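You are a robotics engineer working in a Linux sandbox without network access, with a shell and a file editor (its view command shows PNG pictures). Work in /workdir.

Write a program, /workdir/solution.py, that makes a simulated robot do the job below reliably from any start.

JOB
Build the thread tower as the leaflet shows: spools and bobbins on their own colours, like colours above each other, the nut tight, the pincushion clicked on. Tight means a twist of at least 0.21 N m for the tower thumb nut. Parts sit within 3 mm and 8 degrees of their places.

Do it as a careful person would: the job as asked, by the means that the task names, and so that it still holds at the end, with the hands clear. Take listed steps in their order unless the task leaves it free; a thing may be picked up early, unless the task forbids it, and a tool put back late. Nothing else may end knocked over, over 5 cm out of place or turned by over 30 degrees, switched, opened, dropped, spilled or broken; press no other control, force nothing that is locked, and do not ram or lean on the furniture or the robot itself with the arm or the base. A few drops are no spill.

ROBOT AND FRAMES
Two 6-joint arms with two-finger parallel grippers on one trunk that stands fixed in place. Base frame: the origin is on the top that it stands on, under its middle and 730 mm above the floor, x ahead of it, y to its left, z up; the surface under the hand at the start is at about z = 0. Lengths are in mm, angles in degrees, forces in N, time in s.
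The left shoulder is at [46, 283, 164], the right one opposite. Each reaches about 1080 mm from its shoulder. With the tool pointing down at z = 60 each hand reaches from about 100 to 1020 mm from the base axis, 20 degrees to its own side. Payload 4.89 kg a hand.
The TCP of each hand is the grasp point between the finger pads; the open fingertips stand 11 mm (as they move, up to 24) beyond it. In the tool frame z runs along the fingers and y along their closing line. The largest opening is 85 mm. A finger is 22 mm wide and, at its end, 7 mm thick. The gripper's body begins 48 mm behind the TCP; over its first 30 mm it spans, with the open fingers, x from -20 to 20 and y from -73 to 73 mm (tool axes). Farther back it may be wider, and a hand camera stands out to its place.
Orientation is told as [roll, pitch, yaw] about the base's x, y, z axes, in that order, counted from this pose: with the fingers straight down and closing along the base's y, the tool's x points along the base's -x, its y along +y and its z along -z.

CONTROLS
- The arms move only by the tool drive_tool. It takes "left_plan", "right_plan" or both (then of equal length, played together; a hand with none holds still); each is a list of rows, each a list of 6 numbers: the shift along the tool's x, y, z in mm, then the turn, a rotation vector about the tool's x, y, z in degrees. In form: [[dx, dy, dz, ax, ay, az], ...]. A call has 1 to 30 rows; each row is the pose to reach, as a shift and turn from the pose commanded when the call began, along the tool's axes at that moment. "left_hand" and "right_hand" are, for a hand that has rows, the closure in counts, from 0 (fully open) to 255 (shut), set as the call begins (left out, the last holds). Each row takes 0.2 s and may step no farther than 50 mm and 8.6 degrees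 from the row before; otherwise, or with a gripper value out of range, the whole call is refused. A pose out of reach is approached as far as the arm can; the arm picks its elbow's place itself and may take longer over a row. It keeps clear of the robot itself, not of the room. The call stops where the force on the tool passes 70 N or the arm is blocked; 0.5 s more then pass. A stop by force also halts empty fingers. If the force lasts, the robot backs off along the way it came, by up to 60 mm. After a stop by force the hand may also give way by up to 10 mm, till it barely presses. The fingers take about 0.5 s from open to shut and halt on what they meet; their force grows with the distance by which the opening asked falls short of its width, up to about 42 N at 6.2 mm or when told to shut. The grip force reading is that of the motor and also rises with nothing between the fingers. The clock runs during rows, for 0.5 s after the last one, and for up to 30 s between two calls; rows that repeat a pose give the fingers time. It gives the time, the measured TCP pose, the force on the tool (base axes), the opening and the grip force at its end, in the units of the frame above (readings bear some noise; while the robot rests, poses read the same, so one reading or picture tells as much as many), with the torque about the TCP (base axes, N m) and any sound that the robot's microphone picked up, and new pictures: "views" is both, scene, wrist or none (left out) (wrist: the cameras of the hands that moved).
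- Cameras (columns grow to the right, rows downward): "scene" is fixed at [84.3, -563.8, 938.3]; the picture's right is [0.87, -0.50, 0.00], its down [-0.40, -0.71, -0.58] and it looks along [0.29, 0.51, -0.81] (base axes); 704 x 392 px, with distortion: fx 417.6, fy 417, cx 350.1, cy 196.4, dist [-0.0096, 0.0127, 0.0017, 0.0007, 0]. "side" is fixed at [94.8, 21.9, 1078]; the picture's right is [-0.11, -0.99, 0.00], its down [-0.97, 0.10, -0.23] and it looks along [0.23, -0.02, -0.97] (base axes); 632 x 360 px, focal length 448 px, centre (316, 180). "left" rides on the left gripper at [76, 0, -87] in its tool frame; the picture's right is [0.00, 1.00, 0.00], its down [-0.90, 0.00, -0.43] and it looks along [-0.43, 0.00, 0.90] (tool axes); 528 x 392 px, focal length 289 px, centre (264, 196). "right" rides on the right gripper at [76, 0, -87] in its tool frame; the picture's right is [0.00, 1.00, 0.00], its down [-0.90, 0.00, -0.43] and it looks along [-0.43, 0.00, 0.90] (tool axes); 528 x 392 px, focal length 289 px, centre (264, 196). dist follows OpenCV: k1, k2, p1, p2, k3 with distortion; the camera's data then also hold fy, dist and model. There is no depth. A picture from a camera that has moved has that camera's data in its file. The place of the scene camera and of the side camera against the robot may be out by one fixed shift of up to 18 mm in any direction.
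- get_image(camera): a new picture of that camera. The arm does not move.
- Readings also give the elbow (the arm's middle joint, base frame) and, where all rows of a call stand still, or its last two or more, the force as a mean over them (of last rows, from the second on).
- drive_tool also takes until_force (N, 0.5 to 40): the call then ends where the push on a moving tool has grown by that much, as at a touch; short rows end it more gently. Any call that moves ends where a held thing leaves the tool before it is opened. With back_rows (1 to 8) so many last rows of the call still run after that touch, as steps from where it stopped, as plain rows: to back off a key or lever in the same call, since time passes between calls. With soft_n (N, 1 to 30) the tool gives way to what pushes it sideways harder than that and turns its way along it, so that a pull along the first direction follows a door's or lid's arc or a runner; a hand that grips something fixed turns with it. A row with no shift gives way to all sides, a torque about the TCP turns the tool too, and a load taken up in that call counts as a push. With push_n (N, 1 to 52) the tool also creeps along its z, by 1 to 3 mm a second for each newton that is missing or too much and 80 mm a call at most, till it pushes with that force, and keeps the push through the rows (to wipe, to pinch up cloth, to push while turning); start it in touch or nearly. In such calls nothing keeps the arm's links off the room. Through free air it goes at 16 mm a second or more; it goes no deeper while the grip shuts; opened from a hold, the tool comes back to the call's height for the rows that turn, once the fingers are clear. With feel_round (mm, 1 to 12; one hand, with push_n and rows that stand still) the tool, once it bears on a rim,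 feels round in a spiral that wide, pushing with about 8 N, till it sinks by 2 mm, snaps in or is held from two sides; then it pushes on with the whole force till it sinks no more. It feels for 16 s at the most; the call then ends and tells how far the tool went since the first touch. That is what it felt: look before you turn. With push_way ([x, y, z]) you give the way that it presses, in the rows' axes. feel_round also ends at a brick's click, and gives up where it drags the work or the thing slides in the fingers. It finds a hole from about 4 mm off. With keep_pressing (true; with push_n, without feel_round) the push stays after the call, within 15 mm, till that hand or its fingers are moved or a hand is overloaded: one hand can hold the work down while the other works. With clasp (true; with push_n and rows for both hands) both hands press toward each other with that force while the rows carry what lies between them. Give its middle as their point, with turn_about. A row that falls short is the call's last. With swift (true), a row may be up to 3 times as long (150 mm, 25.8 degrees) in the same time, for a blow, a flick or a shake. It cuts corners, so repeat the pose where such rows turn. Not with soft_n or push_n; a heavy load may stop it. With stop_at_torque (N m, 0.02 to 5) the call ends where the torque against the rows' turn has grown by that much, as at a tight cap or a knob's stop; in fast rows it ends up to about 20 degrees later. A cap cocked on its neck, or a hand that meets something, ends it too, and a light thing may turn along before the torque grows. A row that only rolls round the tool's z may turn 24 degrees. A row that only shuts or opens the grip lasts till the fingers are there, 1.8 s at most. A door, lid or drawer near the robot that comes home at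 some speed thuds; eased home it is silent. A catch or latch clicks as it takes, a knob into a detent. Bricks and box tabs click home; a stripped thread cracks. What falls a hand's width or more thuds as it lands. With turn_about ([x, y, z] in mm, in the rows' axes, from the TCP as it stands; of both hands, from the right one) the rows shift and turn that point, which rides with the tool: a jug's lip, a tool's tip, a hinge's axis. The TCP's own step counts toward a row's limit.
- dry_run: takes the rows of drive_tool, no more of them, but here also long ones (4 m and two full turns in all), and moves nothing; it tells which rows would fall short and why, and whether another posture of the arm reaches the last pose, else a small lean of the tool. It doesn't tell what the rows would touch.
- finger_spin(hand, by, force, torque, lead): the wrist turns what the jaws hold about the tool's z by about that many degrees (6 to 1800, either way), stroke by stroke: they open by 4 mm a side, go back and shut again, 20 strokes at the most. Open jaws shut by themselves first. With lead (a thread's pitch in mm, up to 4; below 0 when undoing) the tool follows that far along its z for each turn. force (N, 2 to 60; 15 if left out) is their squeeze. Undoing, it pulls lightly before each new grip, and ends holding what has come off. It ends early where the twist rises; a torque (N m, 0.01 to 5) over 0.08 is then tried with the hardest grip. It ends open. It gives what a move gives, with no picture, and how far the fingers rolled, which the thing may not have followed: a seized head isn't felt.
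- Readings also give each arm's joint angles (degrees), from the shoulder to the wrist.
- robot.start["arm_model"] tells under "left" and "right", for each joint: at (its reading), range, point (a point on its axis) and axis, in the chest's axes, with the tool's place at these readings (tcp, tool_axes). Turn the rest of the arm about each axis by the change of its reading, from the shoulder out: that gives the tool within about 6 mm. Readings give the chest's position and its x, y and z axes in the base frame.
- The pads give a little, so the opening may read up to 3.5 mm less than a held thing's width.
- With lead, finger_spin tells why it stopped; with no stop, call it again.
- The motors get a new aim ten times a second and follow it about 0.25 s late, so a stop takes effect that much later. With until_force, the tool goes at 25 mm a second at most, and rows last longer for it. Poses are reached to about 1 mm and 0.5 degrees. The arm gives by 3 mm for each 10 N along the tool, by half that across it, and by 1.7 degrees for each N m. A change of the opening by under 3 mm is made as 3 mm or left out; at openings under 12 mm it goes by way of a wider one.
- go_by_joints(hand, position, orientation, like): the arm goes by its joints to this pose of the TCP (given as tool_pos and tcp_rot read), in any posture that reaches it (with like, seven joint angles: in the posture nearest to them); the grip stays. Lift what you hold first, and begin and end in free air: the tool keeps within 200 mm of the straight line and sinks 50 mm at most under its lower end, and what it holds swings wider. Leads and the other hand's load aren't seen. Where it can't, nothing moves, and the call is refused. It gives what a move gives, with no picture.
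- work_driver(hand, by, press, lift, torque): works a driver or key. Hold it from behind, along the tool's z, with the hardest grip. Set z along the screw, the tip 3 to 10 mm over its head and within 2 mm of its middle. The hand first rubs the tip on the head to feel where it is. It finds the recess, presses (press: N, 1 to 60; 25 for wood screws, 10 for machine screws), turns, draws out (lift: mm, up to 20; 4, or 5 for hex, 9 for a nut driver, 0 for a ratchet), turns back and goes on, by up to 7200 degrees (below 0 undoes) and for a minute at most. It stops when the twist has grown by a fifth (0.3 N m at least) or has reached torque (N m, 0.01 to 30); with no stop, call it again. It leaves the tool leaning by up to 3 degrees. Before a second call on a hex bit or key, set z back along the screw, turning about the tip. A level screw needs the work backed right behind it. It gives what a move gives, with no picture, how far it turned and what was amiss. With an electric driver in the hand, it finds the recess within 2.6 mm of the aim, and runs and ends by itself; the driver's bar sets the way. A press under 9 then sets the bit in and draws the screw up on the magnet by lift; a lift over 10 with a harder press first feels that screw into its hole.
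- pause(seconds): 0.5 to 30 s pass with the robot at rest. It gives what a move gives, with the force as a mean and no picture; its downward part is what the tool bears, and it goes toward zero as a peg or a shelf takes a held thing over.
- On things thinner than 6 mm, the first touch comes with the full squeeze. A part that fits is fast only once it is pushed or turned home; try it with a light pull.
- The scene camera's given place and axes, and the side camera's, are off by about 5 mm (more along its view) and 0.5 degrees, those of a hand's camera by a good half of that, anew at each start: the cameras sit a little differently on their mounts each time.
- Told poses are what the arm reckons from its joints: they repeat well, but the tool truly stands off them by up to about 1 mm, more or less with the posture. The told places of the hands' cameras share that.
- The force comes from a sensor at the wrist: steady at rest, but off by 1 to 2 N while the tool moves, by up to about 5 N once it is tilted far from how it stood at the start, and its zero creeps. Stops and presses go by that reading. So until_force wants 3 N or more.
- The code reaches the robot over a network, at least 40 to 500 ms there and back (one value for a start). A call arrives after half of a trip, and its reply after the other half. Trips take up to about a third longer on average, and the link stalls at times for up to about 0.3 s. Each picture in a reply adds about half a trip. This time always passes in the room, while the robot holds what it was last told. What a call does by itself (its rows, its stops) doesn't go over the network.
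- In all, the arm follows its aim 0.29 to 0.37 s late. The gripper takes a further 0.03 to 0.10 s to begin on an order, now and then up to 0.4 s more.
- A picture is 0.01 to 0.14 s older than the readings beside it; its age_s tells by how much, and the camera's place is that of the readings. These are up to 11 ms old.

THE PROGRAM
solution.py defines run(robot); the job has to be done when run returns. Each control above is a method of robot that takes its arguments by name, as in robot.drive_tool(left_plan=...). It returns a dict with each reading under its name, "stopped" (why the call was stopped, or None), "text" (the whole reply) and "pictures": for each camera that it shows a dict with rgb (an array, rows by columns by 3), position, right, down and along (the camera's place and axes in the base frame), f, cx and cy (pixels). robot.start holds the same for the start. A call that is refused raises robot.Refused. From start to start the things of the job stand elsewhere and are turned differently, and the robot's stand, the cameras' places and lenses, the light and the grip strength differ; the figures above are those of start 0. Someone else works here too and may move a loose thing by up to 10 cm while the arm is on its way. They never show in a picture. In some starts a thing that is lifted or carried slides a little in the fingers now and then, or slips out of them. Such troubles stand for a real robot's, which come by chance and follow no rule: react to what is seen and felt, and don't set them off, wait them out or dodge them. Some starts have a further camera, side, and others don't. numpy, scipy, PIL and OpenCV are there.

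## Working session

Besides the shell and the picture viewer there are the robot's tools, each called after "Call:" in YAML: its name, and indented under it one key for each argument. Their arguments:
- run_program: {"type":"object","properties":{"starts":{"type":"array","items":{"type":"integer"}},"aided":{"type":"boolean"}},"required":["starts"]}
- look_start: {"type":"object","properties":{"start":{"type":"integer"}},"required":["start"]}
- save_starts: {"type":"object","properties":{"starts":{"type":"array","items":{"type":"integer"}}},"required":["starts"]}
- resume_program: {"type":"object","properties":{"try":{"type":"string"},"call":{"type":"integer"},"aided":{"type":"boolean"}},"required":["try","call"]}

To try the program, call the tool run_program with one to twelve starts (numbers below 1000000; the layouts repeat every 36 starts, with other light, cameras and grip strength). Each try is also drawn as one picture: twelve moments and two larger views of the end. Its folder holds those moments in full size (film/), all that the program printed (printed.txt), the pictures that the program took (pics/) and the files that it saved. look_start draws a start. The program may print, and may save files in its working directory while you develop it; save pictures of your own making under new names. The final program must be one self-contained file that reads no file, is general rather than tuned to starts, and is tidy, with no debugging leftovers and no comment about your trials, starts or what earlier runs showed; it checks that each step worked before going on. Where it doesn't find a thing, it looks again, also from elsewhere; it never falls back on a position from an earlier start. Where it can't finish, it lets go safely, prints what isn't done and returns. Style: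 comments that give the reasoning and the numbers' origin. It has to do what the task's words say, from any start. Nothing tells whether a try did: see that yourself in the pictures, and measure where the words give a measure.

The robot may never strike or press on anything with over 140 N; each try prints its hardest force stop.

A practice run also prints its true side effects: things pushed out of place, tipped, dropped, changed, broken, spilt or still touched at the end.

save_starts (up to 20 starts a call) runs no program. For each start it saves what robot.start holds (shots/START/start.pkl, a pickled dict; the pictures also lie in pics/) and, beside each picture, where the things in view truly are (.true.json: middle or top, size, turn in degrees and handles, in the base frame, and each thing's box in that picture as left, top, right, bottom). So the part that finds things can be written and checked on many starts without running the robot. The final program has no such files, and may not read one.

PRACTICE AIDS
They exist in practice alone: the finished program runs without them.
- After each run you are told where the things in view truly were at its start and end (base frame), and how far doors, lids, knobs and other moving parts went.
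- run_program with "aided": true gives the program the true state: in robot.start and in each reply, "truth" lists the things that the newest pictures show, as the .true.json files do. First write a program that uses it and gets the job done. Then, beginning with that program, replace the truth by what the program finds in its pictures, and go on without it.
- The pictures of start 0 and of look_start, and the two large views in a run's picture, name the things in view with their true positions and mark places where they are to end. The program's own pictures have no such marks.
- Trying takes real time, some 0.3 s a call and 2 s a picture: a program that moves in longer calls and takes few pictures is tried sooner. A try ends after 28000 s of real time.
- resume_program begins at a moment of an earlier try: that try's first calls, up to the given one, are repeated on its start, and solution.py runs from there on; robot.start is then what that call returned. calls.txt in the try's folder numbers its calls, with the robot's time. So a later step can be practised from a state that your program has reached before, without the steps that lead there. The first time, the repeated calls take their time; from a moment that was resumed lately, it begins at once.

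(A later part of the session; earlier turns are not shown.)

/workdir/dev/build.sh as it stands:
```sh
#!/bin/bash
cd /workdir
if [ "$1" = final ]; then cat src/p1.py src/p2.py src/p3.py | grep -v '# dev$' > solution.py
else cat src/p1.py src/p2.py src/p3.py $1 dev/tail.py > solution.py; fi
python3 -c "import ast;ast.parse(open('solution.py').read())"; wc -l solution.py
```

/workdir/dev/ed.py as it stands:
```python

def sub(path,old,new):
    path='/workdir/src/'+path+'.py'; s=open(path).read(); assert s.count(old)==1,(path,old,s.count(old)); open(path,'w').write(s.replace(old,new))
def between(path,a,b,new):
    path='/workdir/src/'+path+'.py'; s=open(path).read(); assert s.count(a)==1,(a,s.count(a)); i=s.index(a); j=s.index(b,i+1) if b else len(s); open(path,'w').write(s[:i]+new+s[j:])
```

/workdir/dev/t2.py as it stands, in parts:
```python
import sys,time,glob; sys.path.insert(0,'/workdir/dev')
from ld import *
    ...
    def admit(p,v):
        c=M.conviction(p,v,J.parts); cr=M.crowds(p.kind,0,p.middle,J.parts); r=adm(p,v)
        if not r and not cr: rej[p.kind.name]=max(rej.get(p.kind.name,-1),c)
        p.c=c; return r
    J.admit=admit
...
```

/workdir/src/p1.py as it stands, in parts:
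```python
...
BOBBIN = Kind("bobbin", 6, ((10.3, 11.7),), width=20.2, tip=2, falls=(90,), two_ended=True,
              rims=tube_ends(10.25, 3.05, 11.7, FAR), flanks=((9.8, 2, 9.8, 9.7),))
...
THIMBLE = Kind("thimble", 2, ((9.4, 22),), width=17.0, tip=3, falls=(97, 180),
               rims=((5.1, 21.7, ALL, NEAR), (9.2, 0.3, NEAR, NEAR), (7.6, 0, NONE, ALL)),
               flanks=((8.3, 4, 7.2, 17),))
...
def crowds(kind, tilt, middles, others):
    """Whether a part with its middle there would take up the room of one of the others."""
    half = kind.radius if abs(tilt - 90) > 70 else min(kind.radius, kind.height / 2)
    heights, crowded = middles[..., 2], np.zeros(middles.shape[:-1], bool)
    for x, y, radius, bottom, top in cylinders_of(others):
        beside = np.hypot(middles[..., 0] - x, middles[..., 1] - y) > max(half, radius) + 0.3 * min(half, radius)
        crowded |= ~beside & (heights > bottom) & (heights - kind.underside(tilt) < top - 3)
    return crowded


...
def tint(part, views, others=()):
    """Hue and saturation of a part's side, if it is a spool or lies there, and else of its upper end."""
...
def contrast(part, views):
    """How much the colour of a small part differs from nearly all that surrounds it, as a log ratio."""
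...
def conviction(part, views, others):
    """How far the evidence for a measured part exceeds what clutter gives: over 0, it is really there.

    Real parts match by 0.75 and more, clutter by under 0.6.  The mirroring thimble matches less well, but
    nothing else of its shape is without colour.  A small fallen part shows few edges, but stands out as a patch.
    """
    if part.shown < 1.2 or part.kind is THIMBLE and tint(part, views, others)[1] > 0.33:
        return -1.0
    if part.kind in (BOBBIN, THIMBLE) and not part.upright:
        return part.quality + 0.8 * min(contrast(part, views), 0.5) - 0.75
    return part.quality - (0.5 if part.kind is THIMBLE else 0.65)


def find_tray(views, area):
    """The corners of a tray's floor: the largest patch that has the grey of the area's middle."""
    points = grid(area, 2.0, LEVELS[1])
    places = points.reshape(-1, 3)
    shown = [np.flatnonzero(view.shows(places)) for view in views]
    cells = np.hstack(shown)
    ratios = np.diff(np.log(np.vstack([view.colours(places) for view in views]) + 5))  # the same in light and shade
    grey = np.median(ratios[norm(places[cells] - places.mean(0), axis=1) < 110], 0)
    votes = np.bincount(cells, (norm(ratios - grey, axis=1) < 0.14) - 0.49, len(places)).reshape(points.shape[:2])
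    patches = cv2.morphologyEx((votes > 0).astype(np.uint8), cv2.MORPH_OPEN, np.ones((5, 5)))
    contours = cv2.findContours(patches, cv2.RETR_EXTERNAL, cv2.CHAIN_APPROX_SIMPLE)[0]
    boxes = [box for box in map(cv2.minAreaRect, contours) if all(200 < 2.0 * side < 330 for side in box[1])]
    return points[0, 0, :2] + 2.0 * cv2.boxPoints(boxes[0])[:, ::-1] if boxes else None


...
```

```bash
cd /workdir && sed -e "s/^        p.c=c; return r/        if not cr and (p.kind is M.THIMBLE and c>-0.11 or p.kind is M.NUT and -0.05<c<0.1): print(p.kind.name[-3:],int(r),p.place.round().astype(int),'q%.2f c%.2f s%.2f'%(p.quality,M.contrast(p,v),M.tint(p,v)[1]),end='; ')\n        p.c=c; return r/" -e "s/^    print(d\[14:\].*/    print()/" dev/t2.py > dev/t2b.py; export OMP_NUM_THREADS=1 OPENBLAS_NUM_THREADS=1; (python3 dev/t2b.py '015*' '016_start1[02]' > tmp/t4a.txt 2>&1 & python3 dev/t2b.py '016_start[4679]' > tmp/t4b.txt 2>&1; wait); cat tmp/t4a.txt tmp/t4b.txt | sed 's/  */ /g'
```

```text
nut 0 [ 457 -407 0] q0.70 c0.65 s0.73; nut 0 [ 413 -332 0] q0.68 c0.59 s0.61; ble 1 [ 309 -385 7] q0.52 c0.63 s0.03; ble 0 [ 524 -216 7] q0.44 c0.20 s0.26; ble 1 [303 124 7] q0.65 c0.36 s0.09; ble 0 [103 183 0] q0.43 c0.02 s0.32; ble 0 [227 86 7] q0.40 c0.05 s0.33; 
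nut 0 [ 450 -401 0] q0.70 c0.72 s0.76; nut 0 [ 408 -323 0] q0.62 c0.66 s0.61; ble 1 [ 225 -351 7] q0.68 c0.70 s0.08; ble 0 [ 523 -204 7] q0.42 c0.12 s0.30; ble 0 [ 515 -289 7] q0.41 c0.11 s0.24; ble 1 [281 116 7] q0.57 c0.27 s0.14; 
nut 0 [ 364 -284 0] q0.66 c0.62 s0.57; nut 0 [ 408 -359 0] q0.65 c0.64 s0.74; ble 1 [ 190 -366 7] q0.74 c0.66 s0.05; ble 0 [ 496 -311 7] q0.44 c0.29 s0.28; ble 0 [ 228 -109 0] q0.42 c0.05 s0.33; ble 1 [234 178 7] q0.65 c0.59 s0.11; ble 0 [228 133 7] q0.40 c0.05 s0.32; 
nut 0 [ 457 -408 0] q0.70 c0.61 s0.77; nut 0 [ 415 -331 0] q0.67 c0.61 s0.55; nut 0 [ 372 -358 0] q0.63 c0.38 s0.42; nut 0 [ 306 -391 0] q0.61 c0.39 s0.72; ble 1 [ 239 -320 7] q0.65 c0.77 s0.11; ble 0 [ 553 -163 0] q0.41 c0.15 s0.26; ble 1 [302 115 7] q0.60 c0.46 s0.21; ble 0 [105 182 0] q0.45 c0.02 s0.31; ble 0 [229 90 7] q0.39 c0.05 s0.31; 
nut 0 [ 234 -417 0] q0.67 c0.26 s0.69; nut 0 [ 349 -491 0] q0.62 c0.59 s0.56; ble 1 [ 251 -476 7] q0.66 c0.63 s0.16; ble 0 [ 517 -341 7] q0.48 c0.15 s0.28; ble 0 [ 538 -222 0] q0.41 c0.12 s0.22; ble 0 [ 522 -340 0] q0.41 c0.16 s0.30; ble 0 [ 533 -241 0] q0.40 c0.13 s0.31; ble 1 [261 80 7] q0.69 c0.35 s0.06; 
nut 0 [ 458 -408 0] q0.72 c0.53 s0.76; nut 0 [ 414 -332 0] q0.66 c0.59 s0.58; ble 1 [ 363 -229 7] q0.56 c0.27 s0.07; ble 0 [ 522 -207 7] q0.41 c0.23 s0.31; ble 1 [259 131 7] q0.73 c0.21 s0.08; ble 0 [220 79 0] q0.41 c0.02 s0.31; 
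nut 0 [ 451 -327 0] q0.67 c0.59 s0.76; nut 0 [ 408 -252 0] q0.62 c0.56 s0.57; ble 1 [ 241 -322 7] q0.60 c0.57 s0.11; ble 0 [ 521 -128 7] q0.41 c0.19 s0.29; ble 1 [259 232 7] q0.70 c0.28 s0.06; 
nut 0 [ 415 -330 0] q0.64 c0.65 s0.56; nut 0 [ 303 -404 0] q0.61 c0.37 s0.68; nut 0 [ 370 -408 0] q0.61 c0.39 s0.65; ble 1 [ 363 -279 7] q0.65 c0.27 s0.07; ble 0 [ 540 -194 0] q0.44 c0.14 s0.29; ble 0 [ 522 -293 7] q0.44 c0.22 s0.26; ble 0 [ 529 -211 7] q0.41 c0.17 s0.30; ble 0 [ 534 -192 7] q0.40 c0.13 s0.28; ble 1 [260 133 7] q0.73 c0.28 s0.07; 
nut 0 [ 456 -408 0] q0.70 c0.61 s0.78; nut 0 [ 412 -332 0] q0.65 c0.59 s0.54; ble 1 [ 223 -372 7] q0.66 c0.62 s0.18; ble 1 [431 143 7] q0.53 c0.23 s0.19; 
```

```bash
cd /workdir && cat > tmp/e5.py <<'E'
import sys; sys.path.insert(0,'/workdir/dev')
from ed import *
sub('p1','(heights > bottom) &','(heights > bottom - 3) &')
between('p1','    if part.shown < 1.2 or part.kind is THIMBLE and','def find_tray(','''    evidence = part.quality - 0.65 if part.shown > 1.2 else -1.0
    if part.kind is THIMBLE:
        evidence += 0.26 * part.upright - tint(part, views, others)[1] / 2
    if part.kind in (BOBBIN, THIMBLE) and not part.upright:
        evidence += 0.8 * min(contrast(part, views), 0.5) - 0.05
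    return evidence


''')
E
python3 tmp/e5.py; export OMP_NUM_THREADS=1 OPENBLAS_NUM_THREADS=1; (python3 dev/t2.py '015*' > tmp/t4a.txt 2>&1 & python3 dev/t2.py '016_start[49]' 016_start12 > tmp/t4b.txt 2>&1; wait); cat tmp/t4a.txt tmp/t4b.txt; cat dev/fake.py; dev/build.sh
```

```text
015_start0 min conv 0.25 0.17 0.15 0.22 0.26 0.25 0.23 0.17 0.11 | worst clutter thimble -0.08 short column -0.12 pincushion -0.19
015_start14 min conv 0.28 0.20 0.18 0.23 0.23 0.27 0.20 0.19 0.11 | worst clutter thimble -0.10 short column -0.13 pincushion -0.14
015_start3 min conv 0.29 0.17 0.16 0.24 0.24 0.26 0.22 0.16 0.21 | worst clutter thimble -0.09 short column -0.14 pincushion -0.19
016_start12 min conv 0.27 0.16 0.09 0.18 0.23 0.28 0.18 0.17 0.19 | worst clutter thimble -0.05 short column -0.10 pincushion -0.15
016_start4 min conv 0.26 0.17 0.06 0.18 0.20 0.22 0.14 0.18 0.13 | worst clutter thimble -0.13 short column -0.14 pincushion -0.17
016_start9 min conv 0.28 0.20 0.14 0.23 0.28 0.25 0.24 0.17 0.05 | worst clutter thimble -0.11 short column -0.12 pincushion -0.17
# kinematic stand-in to catch plain programming errors before a real run
import sys,pickle; sys.path.insert(0,'/workdir')
import solution as S, numpy as np, time
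L=pickle.load(open('/workdir/runs/010_start3/log.pkl','rb'))
st=pickle.load(open('/workdir/shots/3/start.pkl','rb'))
class R:
    start=st; Refused=ValueError
    def __init__(s): s.s=dict(st); s.i={'left':0,'right':9}
    def dry_run(s,**k): return {'text':'ok'}
    def drive_tool(s,**k):
        h='left' if 'left_plan' in k else 'right'; r=k[h+'_plan'][-1]; F=np.diag([-1.,1,-1,1])
        T=S.shifted(s.s[h+'_tool_pos'],S.Rotation.from_euler('xyz',s.s[h+'_tcp_rot'],degrees=True).as_rotvec(degrees=True))@F@S.shifted(r[:3],r[3:])@F
        s.s[h+'_tool_pos']=T[:3,3]; s.s[h+'_tcp_rot']=S.Rotation.from_matrix(T[:3,:3]).as_euler('xyz',degrees=True)
        o=dict(s.s,stopped=None,text='',pictures={})
        if 'views' in k: o['pictures']={h:L[min(s.i[h],17)]['pic']}; s.i[h]+=1
        return o
S.run(R())
1619 solution.py
```

```bash
cd /workdir && wc -l src/*.py solution.py && cat dev/build.sh && cat dev/tail.py && cat src/p1.py
```

```text
   614 src/p1.py
   278 src/p2.py
   694 src/p3.py
  1619 solution.py
  3205 total
#!/bin/bash
cd /workdir
if [ "$1" = final ]; then cat src/p1.py src/p2.py src/p3.py | grep -v '# dev$' > solution.py
else cat src/p1.py src/p2.py src/p3.py $1 dev/tail.py > solution.py; fi
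python3 -c "import ast;ast.parse(open('solution.py').read())"; wc -l solution.py


# ---- dev harness
import pickle as _pk, traceback as _tb, time as _tm
np.set_printoptions(precision=2, suppress=True, linewidth=250)
_T=[0.0]; _LOG=[]; _OUT=[]
def trace(*a):
    _OUT.append('%6.1f #%d '%(_T[0],len(_LOG)-1)+' '.join(str(round(float(x),2)) if isinstance(x,float) else str(x) for x in a))
def truth(part,yaw=0.0):
    for n,k,o in _LOG[::-1]:
        if isinstance(o,dict) and o.get('pictures'):
            c=apply(part.pose,part.kind.height/2*UP)
            t=[x for x in o.get('truth') or [] if part.kind.name.split()[-1] == x['name'].split()[-1] and (part.kind.name in x['name'])]
            if not t: return ''
            x=min(t,key=lambda x:norm(x['centre']-c))
            return 'TRUE %s tilt %s'%((frame(yaw=yaw)[:3,:3].T@(x['centre']-c)).round(1),x['tilt'])+(' dyaw %.1f'%wrapped(x['yaw']-part.yaw) if part.kind.spots else '')
    return ''
def extras(r): return [l[:95] for l in r['text'].split('\n') if not l.startswith(('left','right','chest','time','head'))]
class _Rec:
    def __init__(s,r): s.r=r; s.start=r.start; s.Refused=r.Refused; _LOG.append(('start',{},{k:v for k,v in r.start.items() if k!='pictures'}))
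    def __getattr__(s,n):
        def f(**k):
            try: o=getattr(s.r,n)(**k)
            except s.r.Refused as e: _LOG.append((n,k,str(e))); raise
            _LOG.append((n,k,{a:b for a,b in o.items() if a!='truth' or o.get('pictures')})); _T[0]=o.get('time',_T[0]); return o
        return f
_run=run
def run(robot):
    t=_tm.process_time()
    try: _run(_Rec(robot))
    except Exception: trace('CRASH',_tb.format_exc()); print(_tb.format_exc())
    trace('cpu',_tm.process_time()-t)
    open('trace.txt','w').write('\n'.join(_OUT)+'\n'); _pk.dump(_LOG,open('log.pkl','wb'))
"""Build the thread tower with two arms, guided by the two hand cameras.

Lengths are in mm, angles in degrees, forces in N.  The sizes of the parts
were measured on close pictures and with the jaws.
"""
from dataclasses import dataclass

import cv2
import numpy as np
from scipy.optimize import linear_sum_assignment
from scipy.spatial.transform import Rotation


# ---------------------------------------------------------------- the parts

@dataclass(frozen=True, eq=False)
class Kind:
    """The shape of a part.  Heights count from its foot."""
    name: str
    count: int
    body: tuple              # stacked cylinders (radius, top) that enclose it
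    rims: tuple = ()         # (radius, height, arc seen from above, arc seen from below): edges round its axis
    flanks: tuple = ()       # (radius, height, radius, height): straight sides
    dome: tuple = None       # (radius, height, half thickness) of a flattened ball
    spots: tuple = None      # (how many, distance from the axis, radius, height) of discs or peg tops
    pegs: tuple = None       # (radius, top) of the peg on each spot
    width: float = 0.0       # what the jaws read when they hold it
    tip: float = 0.0         # height at which the fingertips take it
    falls: tuple = ()        # tilts at which it can come to rest after a fall
    two_ended: bool = False  # the same either way up

    @property
    def radius(self):
        return max(radius for radius, _ in self.body)

    @property
    def height(self):
        return self.body[-1][1]

    @property
    def band(self):
        """The heights between which the jaws can hold it."""
        return self.body[-2][1] if len(self.body) > 1 else 0, self.height

    def underside(self, tilt):
        """How far its lowest point lies below its middle at a tilt."""
        cos, sin = np.cos(np.radians(tilt)), np.sin(np.radians(tilt))
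        rings = [(self.body[0][0], 0, 0), self.dome or (0, 0, 0)] + [(*rim[:2], 0) for rim in self.rims]
        return max(np.hypot(radius * sin, bulge * cos) + (self.height / 2 - z) * cos for radius, z, bulge in rings)


# Arcs of a rim, counted from the side that faces the camera.
ALL, FAR, NEAR, NONE = (0, 360), (80, 280), (-60, 60), (0, 0)


def tube_ends(radius, bore, height, arc=ALL):
    return (radius, height, arc, NEAR), (bore, height, ALL, NONE), (radius, 0, NEAR, arc), (bore, 0, NONE, ALL)


BASE = Kind("base", 1, ((100, 22), (7, 154), (4, 186)), spots=(6, 70, 20, 22), pegs=(3, 55))
SPOOL = Kind("spool", 6, ((16, 46),), width=31.3, tip=24, falls=(90,), two_ended=True,
             rims=tube_ends(15.7, 3.75, 46) + ((15, 3, NEAR, NONE), (15, 43, NONE, NEAR)),
             flanks=((15, 5, 15, 41),))
BOBBIN = Kind("bobbin", 6, ((10.3, 11.7),), width=20.2, tip=2, falls=(90,), two_ended=True,
              rims=tube_ends(10.25, 3.05, 11.7, FAR), flanks=((9.8, 2, 9.8, 9.7),))
LONG = Kind("long column", 1, ((14, 64),), width=26.6, tip=44, falls=(90,), two_ended=True,
            rims=tube_ends(13.8, 7.35, 64),
            flanks=((13.9, 4, 13, 18), (11.6, 28, 11.6, 36), (13, 46, 13.9, 60)))
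SHORT = Kind("short column", 1, ((14, 28),), width=27.2, tip=10, falls=(90,), two_ended=True,
             rims=tube_ends(13.8, 7.35, 28), flanks=((14, 3, 14, 25),))
TIER = Kind("bobbin tier", 1, ((66, 8), (17, 26)), width=33.6, tip=10.5,
            rims=((16, 26, FAR, NONE),), spots=(6, 50, 13, 8), pegs=(2.4, 23))
TOP = Kind("thimble tier", 1, ((52, 6), (15, 18)), width=29.5, tip=9,
           rims=((52, 6, FAR, NONE), (52, 0, NEAR, NONE), (14.2, 18, ALL, NONE), (6.5, 18, ALL, NONE)),
           spots=(2, 39, 4.2, 18), pegs=(4.5, 19))
NUT = Kind("thumb nut", 1, ((8.5, 5), (14.7, 14)), width=28.8, tip=3, falls=(90, 180),
           rims=((14.6, 13.7, ALL, NEAR), (4, 13.7, ALL, NONE), (14.6, 5, NEAR, ALL),
                 (8.5, 0, NONE, ALL), (4, 0, NONE, ALL)),
           flanks=((14.6, 6, 14.6, 13),))
THIMBLE = Kind("thimble", 2, ((9.4, 22),), width=17.0, tip=3, falls=(97, 180),
               rims=((5.1, 21.7, ALL, NEAR), (9.2, 0.3, NEAR, NEAR), (7.6, 0, NONE, ALL)),
               flanks=((8.3, 4, 7.2, 17),))
CUSHION = Kind("pincushion", 1, ((15.2, 13), (26, 47)), width=50.0, tip=15, falls=(70, 180),
               rims=((15.2, 0, NEAR, ALL), (4.5, 0, NONE, ALL), (15.2, 14, NEAR, NEAR)),
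               flanks=((15.2, 1, 15.2, 12),), dome=(25.4, 29, 18))
LOOSE_KINDS = (TIER, TOP, SPOOL, LONG, SHORT, NUT, BOBBIN, CUSHION, THIMBLE)

# The colours counter-clockwise round the base and the tier, with their hues.
COLOURS = ("orange", "yellow", "green", "blue", "purple", "red")
HUES = np.array([18, 47, 125, 223, 266, 357])
LEVELS = (0.0, 7.0)  # a part stands on the table or on a tray's floor


# ----------------------------------------------------------------- geometry

UP = np.array([0.0, 0.0, 1.0])
inverse, norm = np.linalg.inv, np.linalg.norm


def frame(place=(0, 0, 0), yaw=0.0, lean=0.0):
    """One or many 4 x 4 frames, turned about z by yaw and then about their own y by lean."""
    cos, sin = (function(np.radians(lean))[..., None] for function in (np.cos, np.sin))
    result = np.tile(np.eye(4), np.shape(place)[:-1] + (1, 1))
    result[..., :3, 0] = cos * heading(yaw) - sin * UP
    result[..., :3, 1] = heading(yaw + 90)
    result[..., :3, 2] = sin * heading(yaw) + cos * UP
    result[..., :3, 3] = place
    return result


def shifted(shift, turn=(0, 0, 0)):
    """A 4 x 4 pose from a shift and a rotation vector."""
    pose = np.eye(4)
    pose[:3, :3] = cv2.Rodrigues(np.radians(np.asarray(turn, float)))[0]
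    pose[:3, 3] = shift
    return pose


def apply(pose, points):
    """Points carried by one frame, or by each of many."""
    shift = pose[..., None, :3, 3] if np.ndim(points) > 1 else pose[..., :3, 3]
    return np.asarray(points, float) @ np.swapaxes(pose[..., :3, :3], -1, -2) + shift


def heading(angle):
    angle = np.radians(angle)
    return np.stack([np.cos(angle), np.sin(angle), np.zeros_like(angle)], -1)


def azimuth(vector):
    return np.degrees(np.arctan2(vector[..., 1], vector[..., 0]))


def wrapped(angle, period=360):
    return (angle + period / 2) % period - period / 2


def rim_edge(radius, height, arc=ALL):
    """Points, about 2 mm apart, and tangents of a circle's arc."""
    count = int(np.clip(radius * np.radians(arc[1] - arc[0]) / 2, 16 * (arc[1] - arc[0]) / 360, 28))
    angles = np.interp(np.arange(count) + 0.5, [0, count], arc)
    return np.stack([radius * heading(angles) + height * UP, heading(angles + 90)])


def with_dome(edges, radius, height, bulge, eye):
    """Add a dome's outline to the edges that it doesn't hide.  Stretched to a unit ball, it shows a circle."""
    scale = np.array([radius, radius, bulge])
    sight, points = (eye - height * UP) / scale, (edges[0] - height * UP) / scale
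    far = norm(sight)
    circle = rim_edge(radius, 0) / radius @ frame(lean=90 - azimuth(sight[::2]))[:3, :3].T * np.sqrt(1 - far ** -2)
    circle[0] += sight / far ** 2 + height * UP / scale
    ways = (sight - points) / norm(sight - points, axis=1, keepdims=True)
    passes = norm(points - np.minimum((points * ways).sum(1, keepdims=True), 0) * ways, axis=1)
    return np.concatenate([edges[:, passes > 0.99], circle * scale], 1)


def flank_edges(low_radius, low, high_radius, high, eye):
    """Points and tangents of the two lines along which the eye grazes a cone."""
    at_eye = low_radius + (high_radius - low_radius) * (eye[2] - low) / (high - low)
    angle = np.degrees(np.arccos(np.clip(at_eye / (norm(eye[:2]) + 1e-6), -1, 1)))
    lines = []
    for way in heading(np.array([angle, -angle])):
        start, end = way * low_radius + [0, 0, low], way * high_radius + [0, 0, high]
        points = np.linspace(start, end, int(np.clip((high - low) / 2.5, 3, 10)))
        lines.append(np.stack([points, np.broadcast_to(end - start, points.shape)]))
    return np.concatenate(lines, 1)


def outline(kind, eye):
    """The edges of a part as [points, tangents], seen from eye; all in the part's frame."""
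    ahead = np.array([norm(eye[:2]), 0, eye[2]])
    edges = [np.zeros((2, 0, 3))] + [flank_edges(*flank, ahead) for flank in kind.flanks]
    for radius, height, *arcs in kind.rims:
        edge_on = radius * abs(eye[2] - height) < 1.5 * norm(eye)  # its two sides then merge into one line
        edges.append(rim_edge(radius, height, min(arcs, key=np.ptp) if edge_on else arcs[int(eye[2] < height)]))
    edges = np.concatenate(edges, 1)
    if kind.dome:
        edges = with_dome(edges, *kind.dome, ahead)
    edges = [edges @ frame(yaw=azimuth(eye))[:3, :3].T]
    if kind.spots:
        count, distance, radius, height = kind.spots
        for index in range(count):
            edges.append(rim_edge(radius, height))
            edges[-1][0] += distance * heading(360 / count * index)
    return np.concatenate(edges, 1)


def hidden(points, eye, cylinders):
    """Which points lie behind one of the upright cylinders (x, y, radius, bottom, top)."""
    sight = eye - points
    behind = np.zeros(len(points), bool)
    for x, y, radius, bottom, top in cylinders:
        enter, leave = np.sort(np.clip((np.array([[bottom], [top]]) - points[:, 2]) / sight[:, 2], 0, 1), 0)
        offset = [x, y] - points[:, :2]
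        nearest = np.clip((offset * sight[:, :2]).sum(1) / (sight[:, :2] ** 2).sum(1), enter, leave)
        behind |= (leave > enter + 0.01) & (norm(offset - nearest[:, None] * sight[:, :2], axis=1) < radius + 1)
    return behind


def fingertip(opening):
    """How far the fingertips stand beyond the TCP: they swing on links 57.5 mm long."""
    return np.sqrt(57.5 ** 2 - (opening / 2 - 5.7) ** 2) - 33


def finger_sections(opening):
    """Corners of cross-sections of both fingers in the tool frame: [finger, section, corner]."""
    pad, tip = opening / 2, fingertip(opening)
    sections = ((tip, 11, pad, pad + 7), (tip - 15, 11, pad, pad + 8), (tip - 30, 11, pad, pad + 13),
                (tip - 40, 14, pad, pad + 25), (tip - 50, 19.5, pad - 2, pad + 31), (-62, 19.5, 8, 73))
    return np.array([[[(x, side * y, z) for x in (-half, half) for y in (inner, outer)]
                      for z, half, inner, outer in sections] for side in (-1, 1)])


# ----------------------------------------------------------------- pictures

class View:
    """One picture of a hand camera, ready for matching outlines."""

    def __init__(self, picture, arm):
        self.arm, self.tool = arm, arm.told_tool
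        axes = np.array([picture["right"], picture["down"], picture["along"]], float).T
        self.told = shifted(picture["position"], Rotation.from_matrix(axes).as_rotvec(degrees=True))
        self.focus = picture["f"]
        self.centre = np.array([picture["cx"], picture["cy"]]) - 0.5  # counted from a pixel's middle
        self.rgb = cv2.GaussianBlur(np.asarray(picture["rgb"], np.float32), (0, 0), 0.7)

        # Where the scene shows: not at the border and not behind the fingers.
        self.free = np.zeros(self.rgb.shape[:2], np.uint8)
        self.free[3:-3, 3:-3] = 1
        for finger in self.pixels(apply(inverse(self.told @ arm.mount) @ self.tool, finger_sections(arm.opening))):
            for lower, upper in zip(finger, finger[1:]):
                cv2.fillConvexPoly(self.free, cv2.convexHull(np.vstack([lower, upper]).round().astype(np.int32)), 0)

        # The direction of each edge as a doubled angle, so that dark-to-light and light-to-dark agree.
        # Slopes well over the grain (1.5 grey levels a pixel) all count alike, whatever the light.
        slope = cv2.Sobel(self.rgb, -1, 1, 0, scale=1 / 8) + 1j * cv2.Sobel(self.rgb, -1, 0, 1, scale=1 / 8)
        doubled = (slope ** 2).mean(2)
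        self.field = (doubled / (np.abs(doubled) + 1.5 ** 2) * self.free).astype(np.complex64)

    @property
    def pose(self):
        return shifted(self.arm.offset) @ self.told @ self.arm.mount

    @property
    def eye(self):
        return self.pose[:3, 3]

    def pixels(self, seen):
        """Pixels of points given in the camera's frame."""
        return self.centre + self.focus * seen[..., :2] / np.maximum(seen[..., 2:], 1)

    def cells(self, column, row):
        height, width = self.free.shape
        return (np.clip(row + 0.5, 0, height - 1).astype(np.int32) * width
                + np.clip(column + 0.5, 0, width - 1).astype(np.int32))

    def shows(self, points, cylinders=()):
        pixels = self.pixels(apply(inverse(self.pose), points))
        return (self.free.take(self.cells(*pixels.T)) > 0) & ~hidden(points, self.eye, cylinders)

    def colours(self, points, cylinders=()):
        pixels = self.pixels(apply(inverse(self.pose), points[self.shows(points, cylinders)]))
        return self.rgb.reshape(-1, 3)[self.cells(*pixels.T)]

    def agreement(self, poses, edges):
        """For many poses at once: how much of the outline runs along edges, and how much is in view."""
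< truncated lines 311-358 >
...       poses = to_cameras(values)
        return np.vstack([views[index].pixels(apply(poses[index], outlines[index][0] + ahead * outlines[index][1]))
                          for index in used])

    for span in np.geomspace(reach, 1.5, 5):
        pixels = project(numbers)
        normals = (project(numbers, 0.001) - pixels)[:, ::-1] * [1, -1]
        normals /= norm(normals, axis=1, keepdims=True) + 1e-12
        distance, clarity = np.hstack([views[index].nearest_edges(*piece, span) for index, *piece
                                       in zip(used, np.split(pixels, ends), np.split(normals, ends))])
        slopes = np.stack([((project(numbers + 0.01 * unit) - pixels) * normals).sum(1) / 0.01
                           for unit in np.eye(len(numbers))], 1)
        step = np.zeros(len(numbers))
        for scale in span / np.array([1, 2, 3, 4, 4]):
            # An edge is good to half a pixel; one far from what the others say hardly counts.
            weight = clarity / (1 + ((distance - slopes @ step) / scale) ** 2) ** 2 / 0.5 ** 2
            step = np.linalg.solve(slopes.T @ (slopes * weight[:, None]) + np.diag(spread ** -2),
                                   slopes.T @ (weight * distance) - numbers / spread ** 2)
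        numbers += step
    # Clutter offers a near edge to many points, but only the real thing has them all run the right way.
    met = clarity * np.exp(-0.5 * ((distance - slopes @ step) / 0.8) ** 2)
    along = np.hstack([views[index].across(*piece) for index, *piece
                       in zip(used, np.split(project(numbers), ends), np.split(normals, ends))])
    return numbers, float(np.mean(met + along) / 2)


@dataclass(eq=False)
class Part:
    kind: Kind
    pose: np.ndarray      # frame at the middle of its foot; x points to the orange disc or to a peg
    colour: int = None
    quality: float = 0.0  # how well its outline matched
    shown: float = 0.0    # how many whole views of it that rests on

    @property
    def place(self):
        return self.pose[:3, 3]

    @property
    def middle(self):
        return apply(self.pose, self.kind.height / 2 * UP)

    @property
    def yaw(self):
        return azimuth(self.pose[:3, 0])

    @property
    def tilt(self):
        return np.degrees(np.arctan2(norm(self.pose[:2, 2]), self.pose[2, 2]))

    @property
    def upright(self):
        return self.tilt < 8

    @property
    def bottom(self):
        return self.middle[2] - self.kind.underside(self.tilt)

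    @property
    def top(self):
        return self.middle[2] + self.kind.underside(180 - self.tilt)

    @property
    def name(self):
        return self.kind.name if self.colour is None else f"{COLOURS[self.colour]} {self.kind.name}"

    def spot(self, index, height):
        count, distance, _, _ = self.kind.spots
        return apply(self.pose, distance * heading(360 / count * index) + height * UP)

    def cylinders(self):
        """Upright cylinders (x, y, radius, bottom, top) that enclose the part and its pegs."""
        if self.tilt > 20:
            radius = np.hypot(self.kind.radius, self.kind.height / 6)
            thirds = apply(self.pose, np.outer([1, 3, 5], self.kind.height / 6 * UP))
            return [(x, y, radius, self.bottom, self.top) for x, y, _ in thirds]
        x, y, z = self.place
        tops = [top for _, top in self.kind.body]
        result = [(x, y, radius, z + bottom, z + top) for (radius, top), bottom in zip(self.kind.body, [0] + tops)]
        if self.kind.spots:
            radius, top = self.kind.pegs
            result += [(*self.spot(index, 0)[:2], radius, z + tops[0], z + top) for index in range(self.kind.spots[0])]
        return result


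def cylinders_of(parts, but=None):
    return [cylinder for part in parts if part is not but for cylinder in part.cylinders()]


def visible_outline(group, view, others):
    """What the view can show of some parts' outlines, in the first part's frame, and its share of the whole."""
    pieces, whole = [], 0
    for part in group:
        edges = outline(part.kind, apply(inverse(part.pose), view.eye))
        whole += edges.shape[1]
        points, tangents = edges[:, view.shows(apply(part.pose, edges[0]), cylinders_of(others, part))]
        to_first = inverse(group[0].pose) @ part.pose
        pieces.append(np.stack([apply(to_first, points), tangents @ to_first[:3, :3].T]))
    edges = np.concatenate(pieces, 1)
    return edges, edges.shape[1] / whole


def measure(part, views, others=(), riders=(), axes=None, spread=(5, 5, 0, 0, 0, 5), reach=4.0):
    """The part as the views show it, starting from where it is believed to be.

    It may shift along and turn about the given axes (else the robot's, through its middle) by about spread.
    Riders move with it and lend their outlines; others may hide some of it.
    """
    outlines, shares = zip(*(visible_outline([part, *riders], view, others) for view in views))
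    axes = frame(part.middle) if axes is None else axes
    cameras, inner = [inverse(view.pose) @ axes for view in views], inverse(axes) @ part.pose
    spread = np.array(spread, float)
    if not part.kind.spots and abs(part.tilt - 90) > 70:
        spread[5] = 0  # a round part on its end shows no turn
    freedoms = np.eye(6)[spread > 0]

    def moved(numbers):
        return shifted(*(numbers @ freedoms).reshape(2, 3)) @ inner

    numbers, quality = fit_outlines(views, outlines, lambda numbers: cameras @ moved(numbers), spread[spread > 0], reach)
    return Part(part.kind, axes @ moved(numbers), part.colour, quality, sum(shares))


def score(agreements):
    """One figure from several views' agreements with an outline.  Little seen, little score."""
    total, shown = np.sum(agreements, 0)
    return (total / (shown + 0.5)).astype(np.float32)


def round_agreement(kind, view, places, axis):
    """A view's agreement with a round part at many places.  Its outline depends only on the slant of the sight."""
    sight = view.eye - places
    across = np.cross(axis, sight) + 1e-6
    far = norm(across, axis=1)
    poses = frame(places)
    poses[:, :3, 1], poses[:, :3, 2] = across / far[:, None], axis
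    poses[:, :3, 0] = np.cross(poses[:, :3, 1], axis)
    slants = 8 * np.round(np.degrees(np.arctan2(far, sight @ axis)) / 8)
    result = np.zeros((2, len(places)))
    for slant in np.unique(slants):
        alike = slants == slant
        eye = norm(sight[alike], axis=1).mean() * frame(lean=slant)[:3, 2]
        result[:, alike] = view.agreement(poses[alike], outline(kind, eye))
    return result


def square(centre, half):
    return centre[:2] - half, centre[:2] + half


def grid(area, pitch, height):
    """Points at one height that cover an area (low corner, high corner)."""
    xs, ys = (np.arange(low, high + pitch, pitch) for low, high in zip(*area))
    return np.stack(np.broadcast_arrays(xs[:, None], ys, height), -1).astype(float)


def crowds(kind, tilt, middles, others):
    """Whether a part with its middle there would take up the room of one of the others."""
    half = kind.radius if abs(tilt - 90) > 70 else min(kind.radius, kind.height / 2)
    heights, crowded = middles[..., 2], np.zeros(middles.shape[:-1], bool)
    for x, y, radius, bottom, top in cylinders_of(others):
        beside = np.hypot(middles[..., 0] - x, middles[..., 1] - y) > max(half, radius) + 0.3 * min(half, radius)
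        crowded |= ~beside & (heights > bottom - 3) & (heights - kind.underside(tilt) < top - 3)
    return crowded


def peaks(kind, views, area, level, tilt, count, others):
    """The poses in an area's free places where a round part, resting at a tilt, agrees best with all views.

    The level that it rests on is a height, or a function that gives the height at each place.
    """
    points = grid(area, np.clip(kind.radius / 6, 1.5, 2.5), kind.underside(tilt))
    points[..., 2] += level(points) if callable(level) else level
    middles = points.reshape(-1, 3)
    yaws = np.arange(0.0, (180 if kind.two_ended else 360) if tilt % 180 else 1, 12)
    axes = frame(np.zeros((len(yaws), 3)), yaws, tilt)[:, :3, 2]
    scores = np.array([score([round_agreement(kind, view, middles - kind.height / 2 * axis, axis) for view in views])
                       for axis in axes])
    turns, scores = scores.argmax(0), scores.max(0)
    scores[scores < cv2.dilate(scores.reshape(points.shape[:2]), np.ones((7, 7))).ravel()] = 0
    scores[crowds(kind, tilt, middles, others)] = 0
    best = np.argsort(-scores)[:min(count, (scores > 0.15).sum())]
    return frame(middles[best] - kind.height / 2 * axes[turns[best]], yaws[turns[best]], tilt)


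def candidates(kind, views, area, others=(), levels=LEVELS, tilts=(0,), count=None):
    """Likely parts of a kind in an area, the best first."""
    poses = []
    for level in levels:
        if not kind.spots:
            poses += [pose for tilt in tilts
                      for pose in peaks(kind, views, area, level, tilt, count or kind.count + 3, others)]
            continue
        # Find one colour disc, or else the rims, and then try every turn about that place.
        spots, distance, radius, height = kind.spots
        rims, distance = (((radius, height, ALL, NONE),), distance) if spots == 6 else (kind.rims, 0)
        seed, wider = Kind("seed", 1, (rims[0][:2],), rims), (area[0] - distance, area[1] + distance)
        seeds = peaks(seed, views, wider, level, 0, 2 * spots, others)[:, :3, 3]
        if len(seeds):
            yaws = np.tile(np.arange(0.0, 360, 2), len(seeds))
            tries = frame(np.repeat(seeds, 180, 0) - distance * heading(yaws), yaws)
            poses.append(tries[score([view.agreement(tries, outline(kind, 300 * UP)) for view in views]).argmax()])
    return sorted((measure(Part(kind, pose), views, others) for pose in poses), key=lambda part: -part.quality)


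def hue_of(colours):
    """Hue and saturation of some pixels.  Glare washes colours out, so the purest half decides."""
    if len(colours) < 4:
        return 0.0, 0.0
    hue, saturation, _ = cv2.cvtColor(colours[None] / 255, cv2.COLOR_RGB2HSV)[0].T
    hue = hue[saturation >= np.median(saturation)]
    return float(hue[np.abs(wrapped(hue[:, None] - hue)).sum(1).argmin()]), float(np.median(saturation))


def tint(part, views, others=()):
    """Hue and saturation of a part's side, if it is a spool or lies there, and else of its upper end."""
    kind, colours = part.kind, [np.zeros((0, 3), np.float32)]
    for view in views:
        eye = apply(inverse(part.pose), view.eye)
        if kind is not SPOOL and abs(part.tilt - 90) > 45:
            points = 0.6 * kind.radius * heading(np.arange(0, 360, 20)) + (kind.height - 1) * (eye[2] > 0) * UP
        elif norm(eye[:2]) > 0.25 * eye[2]:
            points = np.vstack([0.9 * kind.radius * heading(azimuth(eye) + np.arange(-40, 41, 16)) + z * UP
                                for z in kind.height * np.array([0.26, 0.43, 0.6])])
        else:
            continue  # from straight above only the spool's wood shows
        colours.append(view.colours(apply(part.pose, points), cylinders_of(others, part)))
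    return hue_of(np.vstack(colours))


def turn_to_orange(part, views, others=()):
    """Turn the frame of the base or the tier by sixths, so that its x points to the orange disc."""
    _, _, radius, height = part.kind.spots
    ring = 0.87 * radius * heading(np.arange(0, 360, 15))
    hues, purity = np.transpose([
        hue_of(np.vstack([view.colours(part.spot(index, height) + ring, cylinders_of(others, part)) for view in views]))
        for index in range(6)])
    misfits = [np.abs(wrapped(hues - np.roll(HUES, turn))) @ purity for turn in range(6)]
    part.pose = part.pose @ frame(yaw=60.0 * np.argmin(misfits))


def contrast(part, views):
    """How much the colour of a small part differs from nearly all that surrounds it, as a log ratio."""
    found = [0.0]
    for view in views:
        ring = heading(np.arange(0, 360, 20)) @ view.pose[:3, :3].T
        inner, outer = (view.colours(part.middle + points) for points in (np.vstack([1.5 * ring, 4 * ring]), 16 * ring))
        if len(inner) > 20 and len(outer) > 9:
            found.append(np.percentile(norm(np.log((inner.mean(0) + 10) / (outer + 10)), axis=1), 15))
    return np.median(found[1:] or found)


def conviction(part, views, others):
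    """How far the evidence for a measured part exceeds what clutter gives: over 0, it is really there.

    Real parts match by 0.75 and more, clutter by under 0.6.  The mirroring thimble matches less well, but
    nothing else of its shape is without colour.  A small fallen part shows few edges, but stands out as a patch.
    """
    evidence = part.quality - 0.65 if part.shown > 1.2 else -1.0
    if part.kind is THIMBLE:
        evidence += 0.26 * part.upright - tint(part, views, others)[1] / 2
    if part.kind in (BOBBIN, THIMBLE) and not part.upright:
        evidence += 0.8 * min(contrast(part, views), 0.5) - 0.05
    return evidence


def find_tray(views, area):
    """The corners of a tray's floor: the largest patch that has the grey of the area's middle."""
    points = grid(area, 2.0, LEVELS[1])
    places = points.reshape(-1, 3)
    shown = [np.flatnonzero(view.shows(places)) for view in views]
    cells = np.hstack(shown)
    ratios = np.diff(np.log(np.vstack([view.colours(places) for view in views]) + 5))  # the same in light and shade
    grey = np.median(ratios[norm(places[cells] - places.mean(0), axis=1) < 110], 0)
    votes = np.bincount(cells, (norm(ratios - grey, axis=1) < 0.14) - 0.49, len(places)).reshape(points.shape[:2])
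    patches = cv2.morphologyEx((votes > 0).astype(np.uint8), cv2.MORPH_OPEN, np.ones((5, 5)))
    contours = cv2.findContours(patches, cv2.RETR_EXTERNAL, cv2.CHAIN_APPROX_SIMPLE)[0]
    boxes = [box for box in map(cv2.minAreaRect, contours) if all(200 < 2.0 * side < 330 for side in box[1])]
    return points[0, 0, :2] + 2.0 * cv2.boxPoints(boxes[0])[:, ::-1] if boxes else None


def calibrate(arm, views, base):
    """Find how the camera really sits on the hand: so that all views agree on the base's six discs.

    The mount is told to about 3 mm (more along the view) and 0.3 degrees; each posture
    adds a few tenths of a mm of its own.  Returns the base as this arm sees it.
    """
    outlines = [visible_outline([base], view, ())[0] for view in views]
    cameras = np.array([view.pose for view in views])

    def moved(numbers, posture=0):
        return frame(base.place + [*numbers[6:8], 0] + posture, base.yaw + numbers[8])

    def to_cameras(numbers):
        return inverse(cameras @ shifted(numbers[:3], numbers[3:6])) @ moved(numbers, numbers[9:].reshape(-1, 3))

    spread = [3, 3, 5, 0.3, 0.3, 0.3, 10, 10, 5] + [0.25] * 3 * len(views)
    numbers, quality = fit_outlines(views, outlines, to_cameras, spread, 9.0)
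    if quality > 0.7:
        arm.mount = arm.mount @ shifted(numbers[:3], numbers[3:6])
    return Part(BASE, moved(numbers), quality=quality)
```

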